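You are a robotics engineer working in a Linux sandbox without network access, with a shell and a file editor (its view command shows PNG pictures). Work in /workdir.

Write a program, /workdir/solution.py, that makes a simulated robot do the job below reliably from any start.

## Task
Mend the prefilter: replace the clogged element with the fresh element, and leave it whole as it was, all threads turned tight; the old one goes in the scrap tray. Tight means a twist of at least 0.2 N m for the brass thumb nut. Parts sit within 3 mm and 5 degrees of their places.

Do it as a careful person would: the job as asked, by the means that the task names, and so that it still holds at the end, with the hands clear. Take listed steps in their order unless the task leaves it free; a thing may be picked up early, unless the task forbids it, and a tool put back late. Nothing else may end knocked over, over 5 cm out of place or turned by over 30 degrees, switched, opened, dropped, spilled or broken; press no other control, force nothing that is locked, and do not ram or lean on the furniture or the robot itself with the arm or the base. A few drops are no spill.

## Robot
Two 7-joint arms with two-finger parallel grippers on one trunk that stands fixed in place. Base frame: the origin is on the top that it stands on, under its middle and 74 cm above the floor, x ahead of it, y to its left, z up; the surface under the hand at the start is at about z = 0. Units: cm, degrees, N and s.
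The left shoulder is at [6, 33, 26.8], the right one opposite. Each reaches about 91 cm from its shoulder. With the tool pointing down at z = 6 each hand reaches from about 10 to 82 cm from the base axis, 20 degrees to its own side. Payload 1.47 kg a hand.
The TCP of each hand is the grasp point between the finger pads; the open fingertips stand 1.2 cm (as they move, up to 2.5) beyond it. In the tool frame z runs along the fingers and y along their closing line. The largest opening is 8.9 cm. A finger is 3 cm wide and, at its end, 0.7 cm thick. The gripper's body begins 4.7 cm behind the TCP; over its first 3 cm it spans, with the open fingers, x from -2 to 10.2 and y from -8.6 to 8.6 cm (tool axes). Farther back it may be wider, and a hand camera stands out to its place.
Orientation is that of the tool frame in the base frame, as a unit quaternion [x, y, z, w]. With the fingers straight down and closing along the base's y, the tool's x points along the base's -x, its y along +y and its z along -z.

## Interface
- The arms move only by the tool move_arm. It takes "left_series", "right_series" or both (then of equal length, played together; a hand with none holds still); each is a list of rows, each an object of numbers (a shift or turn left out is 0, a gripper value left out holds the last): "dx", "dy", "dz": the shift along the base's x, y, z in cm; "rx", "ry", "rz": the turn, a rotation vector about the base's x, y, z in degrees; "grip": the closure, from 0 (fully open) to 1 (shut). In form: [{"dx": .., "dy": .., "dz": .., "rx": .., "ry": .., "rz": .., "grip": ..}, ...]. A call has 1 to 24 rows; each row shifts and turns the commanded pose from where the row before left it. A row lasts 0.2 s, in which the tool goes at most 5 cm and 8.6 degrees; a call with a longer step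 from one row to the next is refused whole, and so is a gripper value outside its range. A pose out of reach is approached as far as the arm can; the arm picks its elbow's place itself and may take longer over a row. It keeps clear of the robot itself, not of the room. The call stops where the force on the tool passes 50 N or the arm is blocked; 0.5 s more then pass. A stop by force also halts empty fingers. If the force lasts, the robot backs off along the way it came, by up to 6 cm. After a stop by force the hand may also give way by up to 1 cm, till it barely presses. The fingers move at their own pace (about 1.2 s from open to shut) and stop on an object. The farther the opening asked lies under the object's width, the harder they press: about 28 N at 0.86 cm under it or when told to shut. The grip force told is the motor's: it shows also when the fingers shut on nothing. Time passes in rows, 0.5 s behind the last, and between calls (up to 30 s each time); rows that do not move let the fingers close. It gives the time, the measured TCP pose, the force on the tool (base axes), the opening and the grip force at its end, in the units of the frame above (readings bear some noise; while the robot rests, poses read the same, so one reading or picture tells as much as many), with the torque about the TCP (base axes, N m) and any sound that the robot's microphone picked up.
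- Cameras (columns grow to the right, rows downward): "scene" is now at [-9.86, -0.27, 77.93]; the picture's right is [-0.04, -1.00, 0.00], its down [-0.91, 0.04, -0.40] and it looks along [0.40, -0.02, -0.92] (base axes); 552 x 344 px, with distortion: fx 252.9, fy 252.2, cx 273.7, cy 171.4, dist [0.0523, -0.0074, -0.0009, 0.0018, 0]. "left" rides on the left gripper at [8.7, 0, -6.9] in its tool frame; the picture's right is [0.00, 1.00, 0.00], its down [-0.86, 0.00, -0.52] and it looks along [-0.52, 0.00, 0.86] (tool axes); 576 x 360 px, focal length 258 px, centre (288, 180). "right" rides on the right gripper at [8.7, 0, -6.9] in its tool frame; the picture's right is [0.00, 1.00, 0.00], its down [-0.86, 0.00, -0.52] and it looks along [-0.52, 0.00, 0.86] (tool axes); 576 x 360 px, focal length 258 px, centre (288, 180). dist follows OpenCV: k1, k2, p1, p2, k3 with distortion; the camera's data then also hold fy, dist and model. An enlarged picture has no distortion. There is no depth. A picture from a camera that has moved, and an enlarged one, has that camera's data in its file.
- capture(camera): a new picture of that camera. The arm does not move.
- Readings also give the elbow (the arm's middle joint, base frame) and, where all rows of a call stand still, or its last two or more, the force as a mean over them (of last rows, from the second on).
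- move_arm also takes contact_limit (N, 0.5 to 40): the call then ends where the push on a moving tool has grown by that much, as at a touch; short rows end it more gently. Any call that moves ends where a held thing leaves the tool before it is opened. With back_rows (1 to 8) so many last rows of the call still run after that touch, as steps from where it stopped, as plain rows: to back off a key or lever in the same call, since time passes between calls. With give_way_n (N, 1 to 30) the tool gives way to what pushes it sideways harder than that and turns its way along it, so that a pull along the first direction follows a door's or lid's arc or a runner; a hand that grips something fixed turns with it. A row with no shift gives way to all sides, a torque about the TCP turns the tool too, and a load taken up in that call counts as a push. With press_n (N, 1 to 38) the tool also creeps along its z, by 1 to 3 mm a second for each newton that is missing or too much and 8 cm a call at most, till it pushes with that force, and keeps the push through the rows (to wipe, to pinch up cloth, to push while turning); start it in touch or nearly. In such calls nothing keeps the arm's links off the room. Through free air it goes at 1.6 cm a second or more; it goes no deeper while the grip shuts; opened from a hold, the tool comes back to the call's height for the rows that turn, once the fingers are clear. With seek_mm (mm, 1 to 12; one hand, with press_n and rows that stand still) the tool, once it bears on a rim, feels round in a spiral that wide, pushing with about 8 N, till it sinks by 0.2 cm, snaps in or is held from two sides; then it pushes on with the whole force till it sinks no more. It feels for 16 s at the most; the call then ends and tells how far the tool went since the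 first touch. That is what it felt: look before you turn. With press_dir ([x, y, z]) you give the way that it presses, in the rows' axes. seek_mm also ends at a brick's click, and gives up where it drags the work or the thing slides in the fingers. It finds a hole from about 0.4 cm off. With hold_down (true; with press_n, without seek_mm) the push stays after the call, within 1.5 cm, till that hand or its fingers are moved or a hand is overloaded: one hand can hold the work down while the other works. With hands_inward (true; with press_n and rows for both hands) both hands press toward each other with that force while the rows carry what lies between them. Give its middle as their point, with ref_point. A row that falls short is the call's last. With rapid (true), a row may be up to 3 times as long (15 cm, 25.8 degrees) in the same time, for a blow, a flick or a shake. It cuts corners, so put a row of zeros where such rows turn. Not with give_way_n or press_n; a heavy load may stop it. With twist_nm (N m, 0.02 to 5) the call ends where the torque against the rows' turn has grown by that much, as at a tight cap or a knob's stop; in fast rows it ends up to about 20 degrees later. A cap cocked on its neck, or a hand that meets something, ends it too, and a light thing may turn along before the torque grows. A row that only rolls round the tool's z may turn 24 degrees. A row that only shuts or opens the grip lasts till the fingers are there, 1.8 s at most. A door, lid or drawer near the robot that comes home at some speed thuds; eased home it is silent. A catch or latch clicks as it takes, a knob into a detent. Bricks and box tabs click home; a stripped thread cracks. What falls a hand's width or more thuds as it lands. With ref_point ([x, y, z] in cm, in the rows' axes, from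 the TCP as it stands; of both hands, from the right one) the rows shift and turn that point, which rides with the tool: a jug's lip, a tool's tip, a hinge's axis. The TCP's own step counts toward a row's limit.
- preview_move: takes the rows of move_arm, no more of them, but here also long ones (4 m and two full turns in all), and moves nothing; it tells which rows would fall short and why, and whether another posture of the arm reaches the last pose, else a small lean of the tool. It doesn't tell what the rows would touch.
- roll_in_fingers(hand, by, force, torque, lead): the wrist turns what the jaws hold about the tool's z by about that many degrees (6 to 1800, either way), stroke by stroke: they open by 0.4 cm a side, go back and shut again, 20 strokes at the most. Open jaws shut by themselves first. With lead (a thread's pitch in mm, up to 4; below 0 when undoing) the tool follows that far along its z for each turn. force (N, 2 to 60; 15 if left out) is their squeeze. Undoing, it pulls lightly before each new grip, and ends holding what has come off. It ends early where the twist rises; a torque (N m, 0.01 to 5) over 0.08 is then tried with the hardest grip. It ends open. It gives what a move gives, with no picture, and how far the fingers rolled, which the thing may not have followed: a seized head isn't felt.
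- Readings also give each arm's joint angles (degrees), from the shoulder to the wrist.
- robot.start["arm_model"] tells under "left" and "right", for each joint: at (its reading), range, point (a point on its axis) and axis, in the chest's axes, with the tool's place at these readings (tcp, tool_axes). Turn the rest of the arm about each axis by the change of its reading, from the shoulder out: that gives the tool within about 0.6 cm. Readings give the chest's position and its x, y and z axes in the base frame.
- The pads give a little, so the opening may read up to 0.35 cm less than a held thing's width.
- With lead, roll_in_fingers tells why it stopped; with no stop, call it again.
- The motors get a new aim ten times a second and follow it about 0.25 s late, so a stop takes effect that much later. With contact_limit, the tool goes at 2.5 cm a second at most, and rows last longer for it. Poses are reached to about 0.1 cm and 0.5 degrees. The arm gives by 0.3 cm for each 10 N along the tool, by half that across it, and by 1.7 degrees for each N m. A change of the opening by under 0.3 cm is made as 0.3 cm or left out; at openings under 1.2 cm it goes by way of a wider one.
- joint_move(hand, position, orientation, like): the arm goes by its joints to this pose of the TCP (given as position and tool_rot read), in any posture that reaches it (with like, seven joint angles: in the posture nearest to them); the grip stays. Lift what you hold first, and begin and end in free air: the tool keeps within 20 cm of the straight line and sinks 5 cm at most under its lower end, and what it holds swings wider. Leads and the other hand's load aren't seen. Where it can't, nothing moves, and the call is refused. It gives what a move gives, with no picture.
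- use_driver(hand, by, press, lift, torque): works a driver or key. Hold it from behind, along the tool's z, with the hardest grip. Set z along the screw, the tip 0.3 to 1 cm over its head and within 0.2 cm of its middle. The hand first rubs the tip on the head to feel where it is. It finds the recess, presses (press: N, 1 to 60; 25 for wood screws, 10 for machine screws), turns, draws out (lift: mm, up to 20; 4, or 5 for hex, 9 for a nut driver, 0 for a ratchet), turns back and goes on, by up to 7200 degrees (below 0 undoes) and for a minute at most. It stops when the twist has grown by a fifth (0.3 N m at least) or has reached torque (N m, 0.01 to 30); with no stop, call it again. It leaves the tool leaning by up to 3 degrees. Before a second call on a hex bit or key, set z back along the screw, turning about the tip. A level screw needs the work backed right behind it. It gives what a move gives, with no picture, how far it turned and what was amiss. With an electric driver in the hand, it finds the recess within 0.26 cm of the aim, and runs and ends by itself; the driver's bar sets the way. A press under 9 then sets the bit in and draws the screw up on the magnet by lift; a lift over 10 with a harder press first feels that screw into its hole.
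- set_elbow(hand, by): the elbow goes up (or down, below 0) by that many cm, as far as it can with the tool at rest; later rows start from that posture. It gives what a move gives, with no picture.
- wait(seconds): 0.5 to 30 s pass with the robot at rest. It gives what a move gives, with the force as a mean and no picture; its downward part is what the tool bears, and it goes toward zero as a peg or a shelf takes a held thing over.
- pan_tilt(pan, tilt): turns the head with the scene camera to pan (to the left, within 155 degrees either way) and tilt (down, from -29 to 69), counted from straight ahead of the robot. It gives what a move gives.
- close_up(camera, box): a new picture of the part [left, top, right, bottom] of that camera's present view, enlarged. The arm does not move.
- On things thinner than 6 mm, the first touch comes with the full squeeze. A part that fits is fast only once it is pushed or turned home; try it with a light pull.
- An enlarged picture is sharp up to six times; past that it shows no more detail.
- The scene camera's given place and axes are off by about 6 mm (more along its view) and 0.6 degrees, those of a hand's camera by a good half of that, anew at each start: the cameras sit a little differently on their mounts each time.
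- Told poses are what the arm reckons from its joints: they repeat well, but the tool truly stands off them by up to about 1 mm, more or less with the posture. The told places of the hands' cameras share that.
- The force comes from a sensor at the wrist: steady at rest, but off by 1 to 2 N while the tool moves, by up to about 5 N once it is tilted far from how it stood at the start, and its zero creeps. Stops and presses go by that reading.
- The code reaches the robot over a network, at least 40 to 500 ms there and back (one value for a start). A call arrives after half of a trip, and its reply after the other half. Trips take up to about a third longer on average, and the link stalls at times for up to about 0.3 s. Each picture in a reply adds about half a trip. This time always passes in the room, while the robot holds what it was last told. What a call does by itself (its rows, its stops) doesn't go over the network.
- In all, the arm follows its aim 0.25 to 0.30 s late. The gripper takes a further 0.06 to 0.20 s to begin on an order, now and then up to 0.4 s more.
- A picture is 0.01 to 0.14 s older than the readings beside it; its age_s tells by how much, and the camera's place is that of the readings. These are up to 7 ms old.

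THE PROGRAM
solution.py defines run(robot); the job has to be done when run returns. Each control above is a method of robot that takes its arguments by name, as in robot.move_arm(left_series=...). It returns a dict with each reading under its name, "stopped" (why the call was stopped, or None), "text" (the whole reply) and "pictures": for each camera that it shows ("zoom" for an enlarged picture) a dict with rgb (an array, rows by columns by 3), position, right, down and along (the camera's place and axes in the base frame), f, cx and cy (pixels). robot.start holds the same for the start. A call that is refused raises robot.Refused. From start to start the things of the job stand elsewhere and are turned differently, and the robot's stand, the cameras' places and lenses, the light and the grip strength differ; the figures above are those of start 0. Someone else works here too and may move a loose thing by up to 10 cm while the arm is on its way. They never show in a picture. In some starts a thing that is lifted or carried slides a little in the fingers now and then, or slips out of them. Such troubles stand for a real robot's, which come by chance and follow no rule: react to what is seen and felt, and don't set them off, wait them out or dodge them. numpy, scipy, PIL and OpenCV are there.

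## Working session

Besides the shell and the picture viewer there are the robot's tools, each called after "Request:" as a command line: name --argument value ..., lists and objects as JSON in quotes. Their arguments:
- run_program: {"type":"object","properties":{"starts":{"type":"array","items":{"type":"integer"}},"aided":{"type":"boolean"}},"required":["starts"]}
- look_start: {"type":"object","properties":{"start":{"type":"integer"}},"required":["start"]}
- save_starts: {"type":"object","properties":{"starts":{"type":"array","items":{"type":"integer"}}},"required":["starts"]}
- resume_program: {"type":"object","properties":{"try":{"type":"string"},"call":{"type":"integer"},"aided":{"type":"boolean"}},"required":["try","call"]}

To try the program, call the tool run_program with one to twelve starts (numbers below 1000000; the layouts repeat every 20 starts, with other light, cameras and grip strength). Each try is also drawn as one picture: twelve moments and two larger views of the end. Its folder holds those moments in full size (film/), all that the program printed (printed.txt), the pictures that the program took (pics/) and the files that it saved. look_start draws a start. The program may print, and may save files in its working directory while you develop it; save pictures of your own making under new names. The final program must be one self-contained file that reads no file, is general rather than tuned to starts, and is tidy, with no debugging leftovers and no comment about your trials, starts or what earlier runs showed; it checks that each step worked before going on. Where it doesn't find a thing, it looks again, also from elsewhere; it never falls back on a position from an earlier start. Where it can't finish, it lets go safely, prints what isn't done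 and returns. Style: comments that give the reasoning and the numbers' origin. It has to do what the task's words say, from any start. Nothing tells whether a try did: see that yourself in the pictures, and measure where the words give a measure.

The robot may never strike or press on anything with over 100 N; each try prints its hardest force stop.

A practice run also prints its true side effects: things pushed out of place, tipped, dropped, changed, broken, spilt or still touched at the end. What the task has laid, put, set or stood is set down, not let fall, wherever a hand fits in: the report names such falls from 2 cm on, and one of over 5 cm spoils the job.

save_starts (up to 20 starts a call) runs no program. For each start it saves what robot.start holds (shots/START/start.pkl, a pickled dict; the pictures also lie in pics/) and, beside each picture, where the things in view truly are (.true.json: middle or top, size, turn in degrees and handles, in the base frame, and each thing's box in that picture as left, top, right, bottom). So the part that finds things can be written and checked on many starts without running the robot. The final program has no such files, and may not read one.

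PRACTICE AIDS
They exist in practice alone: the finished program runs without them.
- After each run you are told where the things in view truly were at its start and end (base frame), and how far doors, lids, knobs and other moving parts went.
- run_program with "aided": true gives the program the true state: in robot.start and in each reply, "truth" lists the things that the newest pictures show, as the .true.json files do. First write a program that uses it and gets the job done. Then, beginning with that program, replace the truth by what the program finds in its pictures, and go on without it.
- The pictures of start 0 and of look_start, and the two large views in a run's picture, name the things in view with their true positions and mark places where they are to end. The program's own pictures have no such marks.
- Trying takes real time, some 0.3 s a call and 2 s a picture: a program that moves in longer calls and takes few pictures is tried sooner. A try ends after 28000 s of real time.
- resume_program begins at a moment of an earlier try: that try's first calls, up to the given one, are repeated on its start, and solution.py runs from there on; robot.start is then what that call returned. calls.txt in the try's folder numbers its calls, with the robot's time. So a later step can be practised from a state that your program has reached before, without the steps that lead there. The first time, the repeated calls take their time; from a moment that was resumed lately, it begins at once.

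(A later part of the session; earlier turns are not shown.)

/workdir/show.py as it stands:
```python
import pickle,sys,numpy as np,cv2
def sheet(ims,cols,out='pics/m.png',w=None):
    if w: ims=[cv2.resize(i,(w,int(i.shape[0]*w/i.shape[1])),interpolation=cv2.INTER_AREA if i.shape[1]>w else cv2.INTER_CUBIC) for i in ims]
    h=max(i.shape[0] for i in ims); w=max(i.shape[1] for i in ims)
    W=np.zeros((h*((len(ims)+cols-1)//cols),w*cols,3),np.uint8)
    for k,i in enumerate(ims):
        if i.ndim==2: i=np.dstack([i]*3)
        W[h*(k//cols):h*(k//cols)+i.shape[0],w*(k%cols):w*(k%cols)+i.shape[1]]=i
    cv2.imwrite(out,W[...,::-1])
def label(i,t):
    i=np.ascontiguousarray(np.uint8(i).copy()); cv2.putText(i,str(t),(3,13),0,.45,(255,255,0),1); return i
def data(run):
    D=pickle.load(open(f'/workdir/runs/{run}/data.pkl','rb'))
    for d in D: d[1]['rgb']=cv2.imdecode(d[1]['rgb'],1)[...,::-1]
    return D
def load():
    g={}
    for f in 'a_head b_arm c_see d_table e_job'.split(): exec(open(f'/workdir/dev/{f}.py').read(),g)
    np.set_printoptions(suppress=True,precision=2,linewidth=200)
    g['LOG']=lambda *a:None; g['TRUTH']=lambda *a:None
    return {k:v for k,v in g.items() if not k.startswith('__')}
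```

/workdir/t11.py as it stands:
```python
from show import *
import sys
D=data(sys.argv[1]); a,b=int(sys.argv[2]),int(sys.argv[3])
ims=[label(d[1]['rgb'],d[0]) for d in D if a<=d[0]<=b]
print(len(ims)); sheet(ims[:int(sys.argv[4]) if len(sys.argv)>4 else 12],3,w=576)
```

```bash
cd /workdir && awk '$1>=180 && $1<=345' runs/060_start272/log.txt | grep -v "guesses\|repose\|elbow low" | cut -c1-170 | grep -v "go_over.*\(20.79\|18.14\|26.00\)" | head -32; grep -m2 leaflet runs/060_start272/log.txt; python3 sm.py 060_start311 9000 | sed 's/<[0-9]*  ([^>]*>//g' | tr -s ' ' | cut -c1-700
```

```text
 181  368.4 examine clogged element right -1.00 [23.09 6.84 11.30 0.00 0.00 0.00] (TRUE (6.60 21.90 1.60) 145.00 89) ()
 195  381.1    ? preview right hand would fall short: row 4, 5, 6, 7, 8, 9 (row 4: the arm would meet the other arm; short by 1.4 cm and 16.0 degrees; another posture of 
 196  381.1    ? preview right hand would fall short: row 5, 6, 7, 8, 9, 10, 11 (row 5: the arm would meet the other arm; short by 0.0 cm and 6.0 degrees; another posture
 197  381.1    ? preview right hand would fall short: row 5, 6, 7, 8, 9, 10, 11 (row 5: the arm would meet the other arm; short by 0.0 cm and 15.0 degrees; another postur
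 202  389.2 examine clogged element right 0.23 [6.65 21.93 1.60 53.17 88.46 0.00] (TRUE (6.60 21.90 1.60) 145.00 89) ((0.23 89) (0.03 90) (-0.10 40) (-0.13 39) (-0.15 31)
 202  389.2   grips ((9.05 54 60 0) (11.48 54 45 0) (13.49 54 60 0) (16.48 54 45 0))
 203  389.2 go_over 0 ([8.20 20.76 2.72] 143.17 60) z 30.00 2
 207  406.2 TROUBLE something is in the hand's way
 224  427.4    ? preview right hand would fall short: row 3, 4, 5, 6, 7, 8, 9 (row 3: the arm would meet the other arm; short by 2.5 cm and 21.0 degrees; another posture 
 230  435.7 examine clogged element right 0.25 [6.70 21.93 1.53 53.17 88.65 0.00] (TRUE (6.60 21.90 1.60) 145.00 89) ((0.25 89) (0.24 88) (0.03 89) (0.03 87) (-0.11 46) (
 230  435.7   grips ((10.15 54 60 0) (12.43 54 45 0) (14.38 54 60 0) (17.48 54 45 0))
 231  435.7 go_over 0 ([8.26 20.76 2.72] 143.17 60) z 30.00 2
 235  453.9 TROUBLE something is in the hand's way
 252  475.1    ? preview right hand would fall short: row 5, 6, 7, 8, 9, 10, 11, 12 (row 5: the arm would meet the other arm; short by 0.5 cm and 5.0 degrees; another pos
 259  485.7 examine clogged element right 0.24 [6.62 21.95 1.64 53.38 89.22 0.00] (TRUE (6.60 21.90 1.60) 145.00 89) ((0.24 87) (0.24 87) (0.02 89) (0.02 87) (-0.15 40) (
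 268  503.5   grips ((15.18 -40 -25 0) (17.75 50 -25 0) (17.99 -40 -25 0) (22.09 50 -25 0))
 268  503.5 TROUBLE the place is out of reach
 278  516.8    ? preview right hand would fall short: row 5, 6, 7, 8, 9 (row 5: the arm would meet the other arm; short by 0.7 cm and 6.0 degrees; another posture of the 
 279  516.8    ? preview right hand would fall short: row 8, 9, 10, 11 (row 8: the arm would meet the other arm; short by 7.0 cm and 0.0 degrees; another posture of the a
 280  516.8    ? preview right hand would fall short: row 7, 8, 9, 10, 11 (row 7: the arm would meet the other arm; short by 0.0 cm and 14.0 degrees; another posture of t
 285  523.1 examine clogged element right 0.21 [6.62 21.95 1.60 51.82 87.10 0.00] (TRUE (6.60 21.90 1.60) 145.00 89) ((0.21 87) (0.03 87) (0.02 87) (-0.16 34) (-0.16 33) 
 285  523.1   grips ((10.18 52 60 0) (13.49 52 45 0) (15.23 52 60 0) (18.62 52 25 0))
 286  523.1 go_over 0 ([8.15 20.75 2.72] 141.82 60) z 30.00 2
 290  539.7 TROUBLE something is in the hand's way
 306  560.5    ? preview right hand would fall short: row 3, 4, 5, 6, 7, 8, 9 (row 3: the arm would meet the other arm; short by 2.4 cm and 20.0 degrees; another posture 
 312  569.2 examine clogged element right 0.25 [6.62 21.95 1.60 54.52 90.00 0.00] (TRUE (6.60 21.90 1.60) 145.00 89) ((0.25 90) (0.24 87) (0.03 87) (0.03 87) (-0.12 39) (
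 313  569.2    ? preview right hand would fall short: row 3, 4, 5, 6, 7, 8, 9, 10, 11 (row 3: the arm would meet the other arm; short by 0.9 cm and 6.0 degrees; another p
 314  569.2    ? preview right hand would fall short: row 7, 8, 9, 10, 11, 12, 13, 14 (row 7: the arm would meet the other arm; short by 0.0 cm and 7.0 degrees; another p
 315  569.2 go_over 0 ([5.43 20.96 5.72] 30.00 60) z 30.00 3
 320  581.4 go_over 1 ([7.94 21.30 5.72] 165.00 60) z 30.00 2
 327  604.0 drag [6.62 21.95] [-0.00 -1.00 0.00] ([7.94 21.30 5.72] 165.00 60) [-0.03 -3.63 -0.76] [-0.60 -1.00 0.40] (3.42 3.79 4.46 6.53 6.71)
 336  614.4    ? preview right hand would fall short: row 5, 6, 7, 8, 9, 10 (row 5: the arm would meet the other arm; short by 1.7 cm and 25.0 degrees; another posture of
   9   16.7 leaflet [50.90 0.30 -138.00]
  32   42.7 leaflet [51.40 1.10 -138.00]
== 060_start311 1166 2066.2 The filter is mended.
||p | 
 125 DROP(30,13,18) ex-100!(30,13,0.9,t0) ex-23!(31,14,12.5,t50) ex-23!(31,14,13.0,t50) ex+24!(36,13,1.1,t34 e0.5 t142) g ex-100!(41,21,0.9,t0) ex+19t90 g p <245 right hand out of reach, approached as far as the arm can: row 1> <247 right hand out of reach, approached as far as the arm can: row 4> | G 
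 262 DROP(29,13,24) ex+9t31 ex+10t31 g-17.65 p-0.7 | G 
 308 DROP(31,14,20) ex-100!(31,14,2.5,t0) ex-29!(29,11,7.0,t90) ex+24t89 g p ex+24t89 | ex+30 G 
 405 DROP(31,12,20) ex-9!(31,15,3.1,t0) ex-6!(32,12,10.2,t6) ex+17t102 [447 something is in the fingers' way] ex+16t102 [467 something is in the fingers' way] ex+18t102 [492 something is in the hand's way] ex+16t102 [511 something is in the fingers' way] ex+16t102 ex+17t103 [551 something is in the fingers' way] ex+20t103 ex+21t103 [584 something is in the hand's way] ex+17t103 ex+17t103 [626 something is in the hand's way] ex+18t103 ex+17t102 [665 something is in the fingers' way] ex+17t102 ex+20t102 [699 something is in the hand's way] ex+20t102 ex+15t90 ex+17t90 [745 something is in the fingers' way] ex+22t90 ex+18t89 ex+19t89 g pL ex+24t89 g90 p ex+31 G i ex+21 | ex+29 G i | ex+32 G i | 
```

```bash
cd /workdir && awk '$1>=425 && $1<=820' runs/060_start311/log.txt | grep -v "guesses\|repose\|elbow low\|preview" | cut -c1-150 | grep -v "go_over.*\(20.79\|18.14\|26.00\)" | head -60; grep -m2 leaflet runs/060_start311/log.txt; python3 t11.py 060_start311 428 445 4
```

```text
 442  761.3 examine fresh element right 0.17 [34.55 8.65 2.10 318.38 98.69 0.00] (TRUE (34.40 8.70 2.10) -121.00 102) ((0.17 99) (0.01 34) (-0.01 84) 
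 442  761.3   grips ((6.69 83 0 0) (7.67 83 25 0) (9.08 83 25 0) (9.19 83 25 0))
 443  761.3 go_over 0 ([35.52 7.79 2.85] 138.38 0) z 17.30 2
 447  773.0 TROUBLE something is in the fingers' way
 462  795.7 examine fresh element right 0.16 [34.53 8.67 2.17 318.38 98.69 0.00] (TRUE (34.40 8.70 2.10) -121.00 102) ((0.16 99) (-0.00 84) (-0.05 37)
 462  795.7   grips ((7.63 83 0 0) (8.74 83 25 0) (9.95 83 25 0) (10.18 -7 0 0))
 463  795.7 go_over 0 ([35.50 7.81 2.92] 138.38 0) z 17.30 2
 467  807.5 TROUBLE something is in the fingers' way
 481  828.1 examine fresh element right 0.18 [34.51 8.68 2.10 318.38 100.04 0.00] (TRUE (34.40 8.70 2.10) -121.00 102) ((0.16 96) (0.03 36) (-0.01 36)
 488  842.7   grips ((10.56 89 0 0) (10.56 -91 0 0) (10.93 89 25 0) (10.94 -91 -25 0))
 489  842.7 go_over 0 ([34.51 8.68 2.90] 48.38 0) z 17.30 2
 492  852.3 TROUBLE something is in the hand's way
 506  875.8 examine fresh element right 0.16 [34.48 8.72 2.10 318.38 100.23 0.00] (TRUE (34.40 8.70 2.10) -121.00 102) ((0.16 102) (0.01 78) (-0.01 84
 506  875.8   grips ((8.94 83 0 0) (9.97 83 25 0) (10.94 83 25 0) (11.02 -97 45 0))
 507  875.8 go_over 0 ([35.44 7.86 2.85] 138.38 0) z 17.30 2
 511  887.4 TROUBLE something is in the fingers' way
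 525  907.8 examine fresh element right 0.16 [34.51 8.65 2.10 319.73 98.69 0.00] (TRUE (34.40 8.70 2.10) -121.00 102) ((0.16 99) (0.03 80) (0.02 78) (
 526  907.8 go_over 0 ([34.57 8.95 6.91] 135.00 25) z 30.00 2
 532  929.5 drag [34.51 8.65] [0.97 0.26 0.00] ([34.57 8.95 6.91] 135.00 25) [3.50 0.99 -1.53] [-0.80 -0.10 0.30] (1.41 1.56 1.64 1.97 2.25)
 545  945.0 examine fresh element right 0.17 [34.91 8.97 2.15 318.38 100.04 0.00] (TRUE (34.70 9.00 2.10) -114.00 103) ((0.17 99) (0.03 77) (0.02 77) 
 545  945.0   grips ((10.63 83 0 0) (10.69 -97 25 0) (11.56 83 25 0) (11.56 -7 0 0))
 546  945.0 go_over 0 ([35.88 8.11 2.90] 138.38 0) z 17.30 2
 551  960.2 TROUBLE something is in the fingers' way
 565  980.2 examine fresh element right 0.20 [34.83 8.98 2.17 318.38 101.58 0.00] (TRUE (34.70 9.00 2.10) -114.00 103) ((0.20 102) (0.03 34) (-0.01 57
 566  980.2 go_over 0 ([34.83 8.18 6.69] 90.00 0) z 17.30 2
 570  995.1 drag [34.83 8.98] [-0.00 -1.00 0.00] ([34.83 8.18 6.69] 90.00 0) [0.00 -3.59 -1.66] [-0.40 -0.10 -0.10] (1.74 2.55 2.95 2.98 3.35)
 579 1006.0 examine fresh element right 0.21 [34.79 8.97 2.00 317.03 101.58 0.00] (TRUE (34.80 9.00 2.10) -114.00 103) ((0.20 102) (0.02 36) (0.01 63)
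 579 1006.0   grips ((10.19 -99 25 0) (11.37 81 0 0) (11.71 -99 45 0) (12.37 81 25 0))
 580 1006.0 go_over 0 ([34.51 9.23 3.05] -42.97 25) z 30.00 2
 584 1021.7 TROUBLE something is in the hand's way
 601 1044.2 examine fresh element right 0.17 [34.90 8.94 2.17 318.38 98.69 0.00] (TRUE (34.80 9.00 2.10) -114.00 103) ((0.16 99) (0.04 74) (0.02 78) (
 602 1044.2 go_over 0 ([34.62 8.48 6.98] 30.00 -25) z 17.62 2
 607 1061.2 drag [34.90 8.94] [-0.00 -1.00 0.00] ([34.62 8.48 6.98] 30.00 -25) [0.05 -3.60 -1.77] [-0.40 -0.50 0.20] (2.94 3.27 3.27 3.51 3.67)
 616 1072.4 examine fresh element right 0.17 [34.84 8.98 2.10 318.38 101.58 0.00] (TRUE (34.80 9.00 2.10) -114.00 103) ((0.17 100) (0.02 78) (-0.02 37
 623 1086.0   grips ((10.83 -92 0 0) (10.83 -92 -25 0) (11.03 -92 0 0) (11.45 -92 -25 0))
 624 1086.0 go_over 0 ([34.84 8.98 2.90] -131.62 0) z 17.30 2
 626 1095.8 TROUBLE something is in the hand's way
 640 1120.4 examine fresh element right 0.18 [34.87 8.93 2.10 318.38 98.69 0.00] (TRUE (34.80 9.00 2.10) -114.00 103) ((0.17 97) (0.02 78) (0.01 81) (
 641 1120.4 go_over 0 ([34.64 8.85 6.91] 135.00 25) z 30.00 2
 647 1142.1 drag [34.87 8.93] [-0.00 -1.00 0.00] ([34.64 8.85 6.91] 135.00 25) [0.01 -3.62 -1.80] [-0.40 0.00 -0.50] (3.28 3.54 3.69 4.50 4.94)
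 659 1157.0 examine fresh element right 0.17 [34.73 8.80 2.17 318.38 98.69 0.00] (TRUE (34.60 8.80 2.10) -117.00 102) ((0.16 99) (0.01 78) (0.01 76) (
 659 1157.0   grips ((10.92 83 0 0) (11.37 -7 0 0) (11.37 -97 25 0) (11.63 -7 0 0))
 660 1157.0 go_over 0 ([35.70 7.94 2.92] 138.38 0) z 17.30 2
 665 1173.0 TROUBLE something is in the fingers' way
 679 1193.2 examine fresh element right 0.17 [34.71 8.77 2.17 318.38 98.69 0.00] (TRUE (34.60 8.80 2.10) -117.00 102) ((0.11 96) (0.02 36) (0.00 63) (
 680 1193.2 go_over 0 ([35.48 8.98 6.58] 90.00 0) z 17.30 2
 684 1208.1 drag [34.71 8.77] [0.97 0.26 0.00] ([35.48 8.98 6.58] 90.00 0) [3.45 1.08 -1.55] [-0.60 -0.40 -0.50] (4.11 4.58 4.94 5.17 5.35)
 694 1219.8 examine fresh element right 0.20 [35.34 9.36 2.08 312.59 101.58 0.00] (TRUE (35.30 9.40 2.00) -94.00 102) ((0.20 102) (-0.03 37) (-0.03 57
 694 1219.8   grips ((12.34 -103 25 0) (12.64 77 0 0) (13.25 77 25 0) (13.33 -13 0 0))
 695 1219.8 go_over 0 ([34.34 10.45 3.05] -47.41 25) z 30.00 2
 699 1236.1 TROUBLE something is in the hand's way
 716 1258.9 examine fresh element right 0.20 [35.38 9.32 1.93 314.13 98.69 0.00] (TRUE (35.30 9.40 2.00) -94.00 102) ((0.19 102) (-0.02 81) (-0.05 62)
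 717 1258.9 go_over 0 ([35.17 8.55 5.65] -0.00 0) z 17.30 2
 722 1276.3 drag [35.38 9.32] [-0.26 -0.97 0.00] ([35.17 8.55 5.65] -0.00 0) [-1.03 -3.60 -0.25] [-0.80 -0.10 0.20] (5.20 5.22 6.13 6.44 6.47)
 731 1286.8 examine fresh element right 0.15 [34.52 7.46 1.60 318.38 90.00 0.00] (TRUE (34.50 7.50 1.60) -131.00 90) ((0.15 90) (-0.01 90) (-0.01 90) 
 738 1294.9 examine fresh element right 0.17 [34.52 7.53 1.60 318.38 90.00 0.00] (TRUE (34.50 7.50 1.60) -131.00 90) ((0.17 90) (-0.01 90) (-0.02 84) 
 738 1294.9   grips ((11.15 -96 25 0) (11.38 -96 45 0) (12.66 -96 25 0) (12.71 84 0 0))
 739 1294.9 go_over 0 ([34.24 7.78 3.05] -41.62 25) z 30.00 2
 745 1312.9 TROUBLE something is in the fingers' way
 762 1335.4 examine fresh element right 0.22 [34.45 7.46 1.53 317.03 90.00 0.00] (TRUE (34.50 7.50 1.60) -131.00 90) ((0.22 90) (0.02 87) (0.02 87) (-
   9   14.8 leaflet [51.70 6.90 -126.00]
  32   41.7 leaflet [51.70 6.90 -126.00]
9
```

View /workdir/pics/m.png

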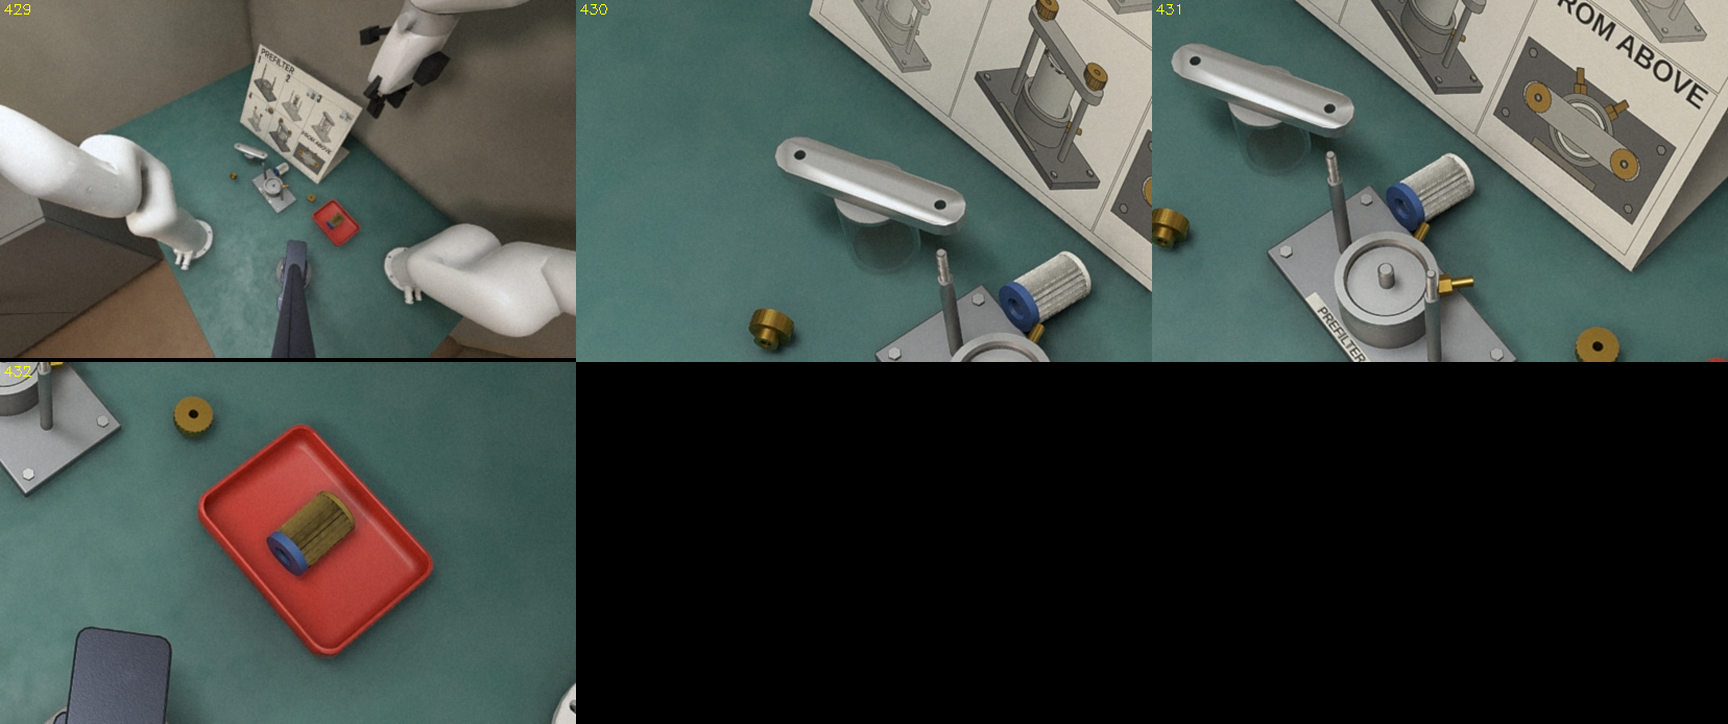

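```bash
cd /workdir && ls && ls dev old && wc -l dev/*.py && cat build.sh && cat final.py
```

```text
__pycache__
build.sh
cs.py
dev
ds.pkl
ds.py
dz.pkl
dz.py
dzmap.py
dzreal.py
dzrun.py
dzshow.py
e1.py
e2.py
ed.py
ev.pkl
ev.py
ev2.py
final.py
fl.sh
lg.sh
mont.py
off.py
old
ortho.py
pics
runs
shots
show.py
sm.py
solution.py
start0
t1.py
t10.py
t11.py
t12.py
t13.py
t14.py
t15.py
t16.py
t17.py
t18.py
t19.py
t2.py
t20.py
t21.py
t22.py
t23.py
t24.py
t25.py
t26.py
t3.py
t4.py
t40.py
t41.py
t42.py
t43.py
t5.py
t6.py
t7.py
t8.py
t9.py
tab.py
unused.py
dev:
a_head.py
b_arm.py
c_see.py
d_table.py
e_job.py
inj.py
inj2.py
inj3.py
inj4.py
p1.py
p10.py
p2.py
p3.py
p4.py
p5.py
p6.py
p7.py
p8.py
p9.py
r1.py
z_debug.py

old:
dev_v1
dev_v2
dev_v3
dev_v4
dev_v5
dev_v6
dev_v7
final_v1.py
final_v2.py
final_v3.py
   202 dev/a_head.py
   232 dev/b_arm.py
   373 dev/c_see.py
   150 dev/d_table.py
   925 dev/e_job.py
    24 dev/inj.py
    24 dev/inj2.py
    38 dev/inj3.py
    22 dev/inj4.py
    16 dev/p1.py
    13 dev/p10.py
    64 dev/p2.py
    21 dev/p3.py
    18 dev/p4.py
    14 dev/p5.py
    13 dev/p6.py
    17 dev/p7.py
    31 dev/p8.py
    29 dev/p9.py
    20 dev/r1.py
    63 dev/z_debug.py
  2309 total
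#!/bin/sh
cat dev/a_head.py dev/b_arm.py dev/c_see.py dev/d_table.py dev/e_job.py $1 dev/z_debug.py > solution.py; python3 -m py_compile solution.py
import re, subprocess
src = "".join(open(f"dev/{n}.py").read() for n in ("a_head", "b_arm", "c_see", "d_table", "e_job"))
lines = [l for l in src.split("\n") if not re.match(r"\s*(LOG|MARK)\(", l)]
text = "\n".join(lines)
text = re.sub(r"\n{4,}", "\n\n\n", text)
text = re.sub(r"\n+(# -{20,} )", r"\n\n\n\1", text).replace("import Rotation\n\n\n#", "import Rotation\n\n#")
assert "LOG" not in text.replace("CLOGGED", "") and "TRUTH" not in text and "MARK" not in text
open("solution.py", "w").write(text.rstrip("\n") + "\n")
subprocess.run(["python3", "-m", "py_compile", "solution.py"], check=True)
```

```bash
cd /workdir && cat dev/a_head.py dev/b_arm.py
```

```text
"""Replace the prefilter's clogged element with the fresh one.

Both thumb nuts come off, then the cover, then the clogged element, which goes into the scrap tray; the
fresh element, the cover and the nuts go on in the opposite order. Every place is measured with the cameras.
A part that was moved or has slipped away is searched for, stood up again if it fell over, and the step is
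repeated. The right hand does the work; the left one only fetches what has rolled out of the right one's reach.

Units are cm, degrees, N and N m, in the base frame. The hand's attitude is given as `phi`, the bearing of
its camera side (the fingers close across it), and `lean`, its turn about the closing line (camera side up).
"""
import contextlib
import copy
import functools
import itertools
import math
from typing import NamedTuple

import cv2
import numpy as np
from scipy.optimize import least_squares
from scipy.spatial import ConvexHull
from scipy.spatial.transform import Rotation

# ---------------------------------------------------------------- the robot's and the parts' dimensions

OPEN = 8.88                 # the opening that the open fingers read
FINGER_TIP = 2.45           # how far nearly shut fingertips stand beyond the TCP
FINGER_HALF_WIDTH = 1.5
CAMERA = (8.7, 0.0, -6.9)   # in the tool frame
SHOULDER = {"left": np.array([6.0, 33.0]), "right": np.array([6.0, -33.0])}
SHOULDER_HEIGHT = 26.8
MIDDLE = np.array([28.0, 6.0])  # of the space between the arms that both reach well
UPPER_ARM, FOREARM = 29.77, 35.2
ELBOW_BULGE = 10.0          # how far the elbow's housing stands out from its joint
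WRIST_BACK = 24.7           # the wrist's bend lies this far behind the TCP
WRIST_OFFSET = 7.6          # and this far beside the tool's axis
WRIST_RANGE = 105.0         # rolled farther from outward than this, the arm starts to swing its elbow
FAR_LEAN = 20.0             # leaning farther, the wrist nears its dead centre, where rows swing the elbow about
STROKE = 161.0              # one swing of the wrist on a nut: seven rows of 23 degrees (24 are allowed)

STUD_SPAN = 9.6
STUD_TOP = 12.8
PITCH = 0.1
HOLE_RADIUS = 0.34          # between that of the nut's bore and that of the cover's holes
SOCKET_FLOOR = 4.0          # the element and the cover's bowl both stand on it
SPIGOT_TOP = 5.5            # the pipe in its middle, over which the element goes
BAR_TOP = 11.4              # the top of the fitted cover, where the nuts sit
NUT_TOP = 13.2
CRUISE = 17.3               # at this height of the TCP the fingertips pass 1.6 cm over the nuts
HIGH = 30.0                 # and at this one they pass over the leaflet
TRAY_HALF = np.array([6.5, 5.0])
TRAY_RIM = 2.2
TRAY_FLOOR = 0.4
LEAFLET_HALF = np.array([21.0, 9.65])   # the foot of the leaflet's stand
LEAFLET_TOP = 26.5
LEAFLET_LEAN = 15.3                     # the board rises from the foot's front edge, and ends this far back


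class Trouble(Exception):
    """A step did not go as planned, and can be tried again."""


class OutOfReach(Trouble):
    """The arm cannot get to a place; nothing has moved."""


class Lost(Trouble):
    """A thing was searched for everywhere, in vain."""


def wrap(angle):
    return (angle + 180.0) % 360.0 - 180.0


def unit(angle):
    return np.array([math.cos(math.radians(angle)), math.sin(math.radians(angle))])


def axes(angle):
    """The level directions along and across a bearing, as rows."""
    return np.array([unit(angle), unit(angle + 90)])


def bearing(vector):
    return math.degrees(math.atan2(vector[1], vector[0]))


def apart(a, b):
    return math.hypot(a[0] - b[0], a[1] - b[1])


def at(xy, z):
    return np.array([xy[0], xy[1], z], float)


def cheapest(options):
    """The items of (cost, item) pairs, by rising cost."""
    return [item for _, item in sorted(options, key=lambda option: option[0])]


def frame(pose):
    """The axes of a thing whose pose is (x, y, z of its middle, bearing of its tilt, tilt, roll)."""
    return Rotation.from_euler("zyz", pose[:2:-1], degrees=True).as_matrix()


class Part(NamedTuple):
    """A round piece of a thing between two heights on its axis; `half_length` draws it out along y."""
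    radius: float
    low: float
    high: float
    colour: str
    soft: bool = False
    half_length: float = 0.0

    def rim(self, z, step):
        """Rows of point and tangent round the piece at the height z."""
        turn = np.linspace(0, 2 * np.pi, 2 * max(4, round(np.pi * self.radius / step)), endpoint=False) + 0.01
        x, y = np.cos(turn), np.sin(turn)
        rows = [np.c_[self.radius * x, self.radius * y + self.half_length * np.sign(y), z + 0 * x, -y, x, 0 * x]]
        rows += [[(side * self.radius, along, z, 0, 1, 0)] for side in (-1, 1)
                 for along in np.arange(step / 2 - self.half_length, self.half_length, step)]
        return np.vstack(rows)

    def holds(self, points):
        across = np.hypot(points[..., 0], np.maximum(abs(points[..., 1]) - self.half_length, 0))
        return (across < self.radius - 0.03) & (points[..., 2] > self.low - 1e-3) & (points[..., 2] < self.high + 1e-3)


class Kind:
    """A kind of loose thing: its shape, how it can come to rest, and where it is gripped."""

    def __init__(self, parts, holes, rests, leans, perches, above, waist, step, chance=0.5):
        self.parts = parts
        self.rests = rests          # the tilts at which it rests on a flat top
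        self.leans = leans          # and those at which it can lean on a rim
        self.perches = perches      # where it can land on the filter: place along it, leeway, level, tilts
        self.above = above          # the TCP's height over its top in the grip from above
        self.waist = waist          # where on its axis it is gripped when it has fallen over
        self.step = step            # the spacing of the points on its edges
        self.chance = chance        # the best score that other things reach when they are taken for it
        self.head, self.body = parts[-1], max(parts, key=lambda p: p.high - p.low)
        self.height, self.round = self.head.high, not self.head.half_length
        self.size = max(math.hypot(p.radius + p.half_length, self.height / 2) for p in parts)
        rims = {(p.radius, z): p.rim(z, step) for p in parts for z in (p.low, p.high)}
        bores = [Part(HOLE_RADIUS, z, z, "").rim(z, step) + [0, y, 0, 0, 0, 0] for y, z in holes]
        self.rims = np.vstack([*rims.values(), *bores])
        self.hulls = {p: np.vstack([p.rim(p.low, step), p.rim(p.high, step)])[:, :3] for p in parts}
        self.hull = np.vstack(list(self.hulls.values()))

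    def level(self, tilt):
        """The height of its middle over its lowest point."""
        return -self.placed(self.hull, [0, 0, 0, 0, tilt, 0])[:, 2].min()

    def nearest_rest(self, tilt):
        return min(self.rests, key=lambda rest: abs(rest - tilt))

    def placed(self, points, pose):
        return (np.asarray(points) - [0, 0, self.height / 2]) @ frame(pose).T + pose[:3]

    def contours(self, pose, eye):
        """Points on the edges that can be seen from `eye`, and the points 1 mm farther along them."""
        eye = (eye - pose[:3]) @ frame(pose) + [0, 0, self.height / 2]
        rows, away = [self.rims], math.hypot(eye[0], eye[1])
        for part, side in itertools.product(self.parts, (-1, 1)):
            if away > part.radius and not part.half_length:
                flank = part.radius * unit(bearing(eye) + side * math.degrees(math.acos(part.radius / away)))
                rows += [[(*flank, z, 0, 0, 1)] for z in np.arange(part.low + 0.15, part.high, self.step)]
        rows = np.vstack(rows)
        rays = eye - rows[:, :3]
        rays /= np.linalg.norm(rays, axis=1, keepdims=True)
        probes = rows[:, None, :3] + rays[:, None] * np.geomspace(0.12, 7.0, 12)[:, None]
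        rows = rows[~np.any([p.holds(probes).any(1) for p in self.parts if p.colour != "clear"], 0)]
        return self.placed(rows[:, :3], pose), self.placed(rows[:, :3] + 0.1 * rows[:, 3:], pose)


def over_studs(level, tilts):
    """The perches of a hollow thing that has fallen over a stud."""
    return [(side * STUD_SPAN / 2, 1.2, level, tilts) for side in (-1, 1)]


def element(colour):
    """A hollow, pleated cylinder with a blue foot ring. The pads take its upper 2.7 cm, well over the socket."""
    parts = [Part(1.6, 0.0, 0.6, "blue"), Part(1.6, 0.6, 4.6, colour, True), Part(1.58, 4.6, 5.0, colour, True)]
    perches = [(0.0, 3.0, SOCKET_FLOOR, [0, 90, 180]), *over_studs(STUD_TOP - 4.6, [0])]
    return Kind(parts, [], [0, 90, 180], [40, 140], perches, above=-0.3, waist=2.8, step=0.45)


FRESH, CLOGGED = element("pale"), element("yellow")
# A knurled disc on a neck; it also rests at 50 degrees, on the edges of both. Gripped 0.95 cm over its
# top, the fingertips cover the disc and stay 0.3 cm over what the neck stands on.
NUT = Kind([Part(0.7, 0.0, 0.7, "yellow"), Part(1.29, 0.7, 1.8, "yellow")], [(0, 0.0), (0, 1.8)],
           [0, 50, 90, 180], [140], [(0.0, 6.0, BAR_TOP - 1.0, [0, 50, 90, 180])], above=0.95, waist=1.25, step=0.3)
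# A clear bowl under a flange and a bar with two holes; it also rests at 130 degrees, on the edges of these two.
# Gripped by the bar, the fingertips end at the flange; gripped low on the bowl, the fingers stay clear of the bar.
# Over a stud it hangs upright, or at 31 degrees with the stud running from corner to corner of the bowl.
COVER = Kind([Part(2.4, 0.0, 6.0, "clear"), Part(2.4, 6.0, 6.3, "pale"), Part(1.4, 6.3, 7.4, "pale", False, 5.0)],
             [(y, z) for y in (-STUD_SPAN / 2, STUD_SPAN / 2) for z in (6.3, 7.4)],
             [0, 90, 130, 180], [50],
             [(0.0, 1.5, SOCKET_FLOOR, [0, 20]), (0.0, 1.5, SOCKET_FLOOR + 2.5, [0]), *over_studs(5.9, [0, 31])],
             above=1.3, waist=2.6, step=0.7, chance=0.37)



# ---------------------------------------------------------------- the arm

def attitude(phi, lean=0.0):
    return Rotation.from_euler("yz", [180.0 + lean, phi - 180.0], degrees=True)


def closure(opening):
    return float(np.clip(1.0 - opening / OPEN, 0.0, 1.0))


def as_row(shift, turn=Rotation.identity()):
    values = [*shift, *turn.as_rotvec(degrees=True)]
    return dict(zip(("dx", "dy", "dz", "rx", "ry", "rz"), map(float, values)))


class Aim(NamedTuple):
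    """A pose of the hand."""
    pos: np.ndarray
    phi: float
    lean: float = 0.0

    rot = property(lambda self: attitude(self.phi, self.lean))

    def at_height(self, z):
        return self._replace(pos=at(self.pos, z))

    def backed(self, distance):
        return self._replace(pos=self.carry([0, 0, -distance]))

    def toward(self, other, share):
        return Aim(*(a + share * (b - a) for a, b in zip(self, other)))

    def carry(self, points):
        """Points of the tool frame, in the base frame."""
        return self.pos + self.rot.apply(points)

    def local(self, points):
        return self.rot.inv().apply(points - self.pos)


class Hand:
    """One arm. Rows are steps from the commanded pose, so that pose is tracked in `aim` and `aim_rot`."""

    def __init__(self, robot, side, wall_gaps):
        self.robot, self.side, self.wall_gaps, self.now = robot, side, wall_gaps, robot.start
        self.aim, self.aim_rot = self.pos, self.rot
        self.held = None    # the width of what it carries

    def read(self, key):
        return np.array(self.now[f"{self.side}_{key}"], float)

    pos = property(lambda self: self.read("position"))
    rot = property(lambda self: Rotation.from_quat(self.read("tool_rot")))
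    force = property(lambda self: self.read("wrist_force"))
    width = property(lambda self: float(self.read("gripper_width")))
    joints = property(lambda self: self.read("joint angles"))
    swung = property(lambda self: abs(self.joints[4]) > 10)     # under an upright elbow the forearm needs no roll
    elbow_gap = property(lambda self: self.wall_gaps(self.read("elbow")))

    def outward(self, xy):
        return bearing(np.asarray(xy)[:2] - SHOULDER[self.side])

    def roll_to(self, angle, xy):
        """This bearing as a `phi` that the wrist reaches without winding up: within half a turn of outward."""
        return self.outward(xy) + wrap(angle - self.outward(xy))

    def fold(self, aim):
        """The span from shoulder to wrist in a pose, and the elbow's gap to the walls: it leans back as they close."""
        wrist, shoulder = aim.carry([0, 0, -WRIST_BACK]), SHOULDER[self.side]
        out, up = apart(wrist, shoulder) - WRIST_OFFSET, max(wrist[2] - SHOULDER_HEIGHT, 0.0)
        span = math.hypot(out, up)
        corner = math.acos(np.clip((UPPER_ARM ** 2 + span ** 2 - FOREARM ** 2) / (2 * UPPER_ARM * span), -1, 1))
        elbow = shoulder + UPPER_ARM * math.sin(math.atan2(out, up) - corner) * unit(self.outward(wrist))
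        return span, self.wall_gaps(elbow)

    def cramped(self, aim):
        """Whether the elbow would come near a wall.

        As the arm folds up fully, to a span of 14 cm, the elbow swings out sideways; a lean lowers the wrist
        and calls for more margin against that.
        """
        span, gap = self.fold(aim)
        return span < 15.5 + 0.13 * max(aim.lean, 0) or gap < ELBOW_BULGE + 1.0

    def awkward(self, xy, slack):
        """By how much a place is too near or far for an upright grip, behind the mast, or by the other arm."""
        shoulder = SHOULDER[self.side]
        radius, to_mast = apart(xy, shoulder), np.linalg.norm(np.linspace(shoulder, xy[:2], 30), axis=1).min()
        return max(0.0, max(24.0 - radius, radius - 68.0, 10.0 - to_mast, 20.0 - apart(xy, shoulder * [1, -1])) - slack)

    @property
    def pose(self):
        camera_side, closing = self.aim_rot.as_matrix().T[:2]
        lean = math.degrees(math.asin(np.clip(camera_side[2], -1, 1)))
        return Aim(self.aim.copy(), self.roll_to(bearing(closing) + 90.0, self.aim), lean)

    def call(self, name, **args):
        """Use a control that moves this arm; fingers that have closed up or gone slack have lost their load."""
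        try:
            self.now = getattr(self.robot, name)(**args)
        finally:
            self.resync()
        if self.held and (self.width < self.held - 0.3 or self.read("finger_force") < 2.0):
            self.held = None
            raise Trouble("it slipped out of the fingers")

    def resync(self):
        """Keep the tracked pose within what the arm's accuracy and its give under force explain."""
        give = 0.08 + 0.035 * np.linalg.norm(self.force) * (not self.now.get("stopped"))
        self.aim = np.clip(self.aim, self.pos - give, self.pos + give)
        off = (self.aim_rot * self.rot.inv()).as_rotvec(degrees=True)
        off = np.where(abs(off) > 1.0, 0.0, np.clip(off, -0.4, 0.4))
        self.aim_rot = Rotation.from_rotvec(off, degrees=True) * self.rot

    def play(self, rows, **options):
        """Run any number of rows; gives the reason if they were stopped."""
        for first in range(0, len(rows), 24):
            part = rows[first:first + 24]
            for row in part:
                self.aim = self.aim + [row.get(k, 0.0) for k in ("dx", "dy", "dz")]
                turn = [row.get(k, 0.0) for k in ("rx", "ry", "rz")]
                self.aim_rot = Rotation.from_rotvec(turn, degrees=True) * self.aim_rot
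            self.call("move_arm", **{f"{self.side}_series": part}, **options)
            if self.now["stopped"]:
                break
        return self.now["stopped"]

    def rows(self, way, step, turn):
        """Rows through the poses of a way, each of at most `step` cm and `turn` degrees."""
        rows, start, last = [], self.pose, self.aim_rot
        for goal in way:
            shift, swing = goal.pos - start.pos, math.hypot(goal.phi - start.phi, goal.lean - start.lean)
            count = max(1, math.ceil(np.linalg.norm(shift) / step), math.ceil(swing / turn))
            for k in range(1, count + 1):
                rot = start.toward(goal, k / count).rot
                rows.append(as_row(shift / count, rot * last.inv()))
                last = rot
            start = goal
        return rows

    def reaches(self, way):
        rows = self.rows(way, 10.0, 25.0)
        return len(rows) <= 24 and "every row is in reach" in self.robot.preview_move(
            **{f"{self.side}_series": rows})["text"]

    def head_for(self, goal, opening=None):
        """Go straight toward a pose through free air, as far as the arm can; gives the reason if it was stopped.

        A row can move the elbow by 1 cm, or by 3 once it has swung out sideways, so the calls get shorter as
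        it nears a wall, and it is raised there.
        """
        rows = self.rows([goal], 3.0, 7.5)
        if opening is not None:
            rows[0]["grip"] = closure(opening)
        elif np.linalg.norm(goal.pos - self.aim) < 0.1 and (goal.rot * self.aim_rot.inv()).magnitude() < 0.01:
            return None
        while rows:
            before = self.elbow_gap
            count = int(np.clip((before - ELBOW_BULGE - 2) / (3 if self.swung else 1), 2, 24))
            stopped, rows = self.play(rows[:count]), rows[count:]
            if self.elbow_gap < min(ELBOW_BULGE + 7, before - 0.5):
                self.raise_elbow()
            if stopped or self.elbow_gap < min(ELBOW_BULGE, before - 0.1):
                return stopped or "the elbow is too near the wall"
        return None

    def move(self, goal, opening=None):
        stopped = self.head_for(goal, opening)
        if stopped or np.linalg.norm(self.pos - goal.pos) > 0.6:
            raise Trouble(stopped or "a pose is out of reach")

    def raise_elbow(self):
        """Undo the elbow's swing. One of a few cm, as from a roll of the wrist, only yields to a joint move."""
        self.call("set_elbow", hand=self.side, by=10)
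        if self.elbow_gap < min(ELBOW_BULGE + 5, self.fold(self.pose)[1] - 1.5) and self.aim[2] > 12.0:
            joints = self.posture(self.pose)
            if joints and abs(self.joints - joints).max() < 35:     # so near a posture, the tool stays in place
                with contextlib.suppress(self.robot.Refused):
                    self.repose(self.pose)

    def feel(self, pos, limit, step=0.4):
        """Go straight toward pos, `step` in 0.2 s, till the push has grown by `limit`; tells if it has."""
        shift = pos - self.aim
        count = max(1, math.ceil(np.linalg.norm(shift) / step))
        return bool(self.play([as_row(shift / count)] * count, contact_limit=limit))

    def settle(self, goal):
        """Trim the pose by its readings: a plain move is only good to 0.1 cm and 0.5 degrees."""
        for _ in range(4):
            shift, turn = goal.pos - self.pos, goal.rot * self.rot.inv()
            if apart(goal.pos, self.pos) < 0.035 and math.degrees(turn.magnitude()) < 0.3:
                return
            self.play([as_row(shift, turn)])

    def grip(self, opening):
        self.held = None
        self.play([{"grip": closure(opening)}])

    def posture(self, aim, *onward):
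        """The joint angles for a pose with the elbow up, if the arm can go on smoothly through the other poses.

        They are solved on the arm's model, and kept 10 degrees short of the joints' stops.
        """
        model = {key: np.array(value) for key, value in self.robot.start["arm_model"][self.side].items()}
        limits, outward = (model["range"] + [10, -10]).T, self.outward(aim.pos)
        mirror = -1 if self.side == "left" else 1

        def misfit(joints, goal):
            pos, rot = model["tcp"], Rotation.from_matrix(model["tool_axes"].T)
            turns = Rotation.from_rotvec(model["axis"] * (joints - model["at"])[:, None], degrees=True)
            for point, turn in zip(model["point"][::-1], turns[::-1]):
                pos, rot = point + turn.apply(pos - point), turn * rot
            return np.r_[pos + [0, 0, SHOULDER_HEIGHT] - goal.pos, 20 * (rot * goal.rot.inv()).as_rotvec(), joints[2]]

        path = [np.clip([mirror * outward, 10, 0, 110, 0, 60, mirror * wrap(outward - aim.phi)], *limits)]
        for goal in (aim, *onward):
            fit = least_squares(misfit, path[-1], bounds=limits, args=(goal,), max_nfev=40)
            if fit.cost > 0.01 or (goal is not aim and abs(fit.x - path[-1]).max() > 30):
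                return None
            path.append(fit.x)
        return path[1].tolist()

    def repose(self, aim):
        """Go by the joints to a high pose, with the elbow up."""
        joints = self.posture(aim)
        if not joints:
            raise OutOfReach("the arm has no good posture there")
        self.aim, self.aim_rot = aim.pos, aim.rot
        self.call("joint_move", hand=self.side, position=aim.pos.tolist(),
                  orientation=aim.rot.as_quat().tolist(), like=joints)
        LOG("repose", aim, np.array(joints).round(), self.joints.round(), self.read("elbow").round())
```

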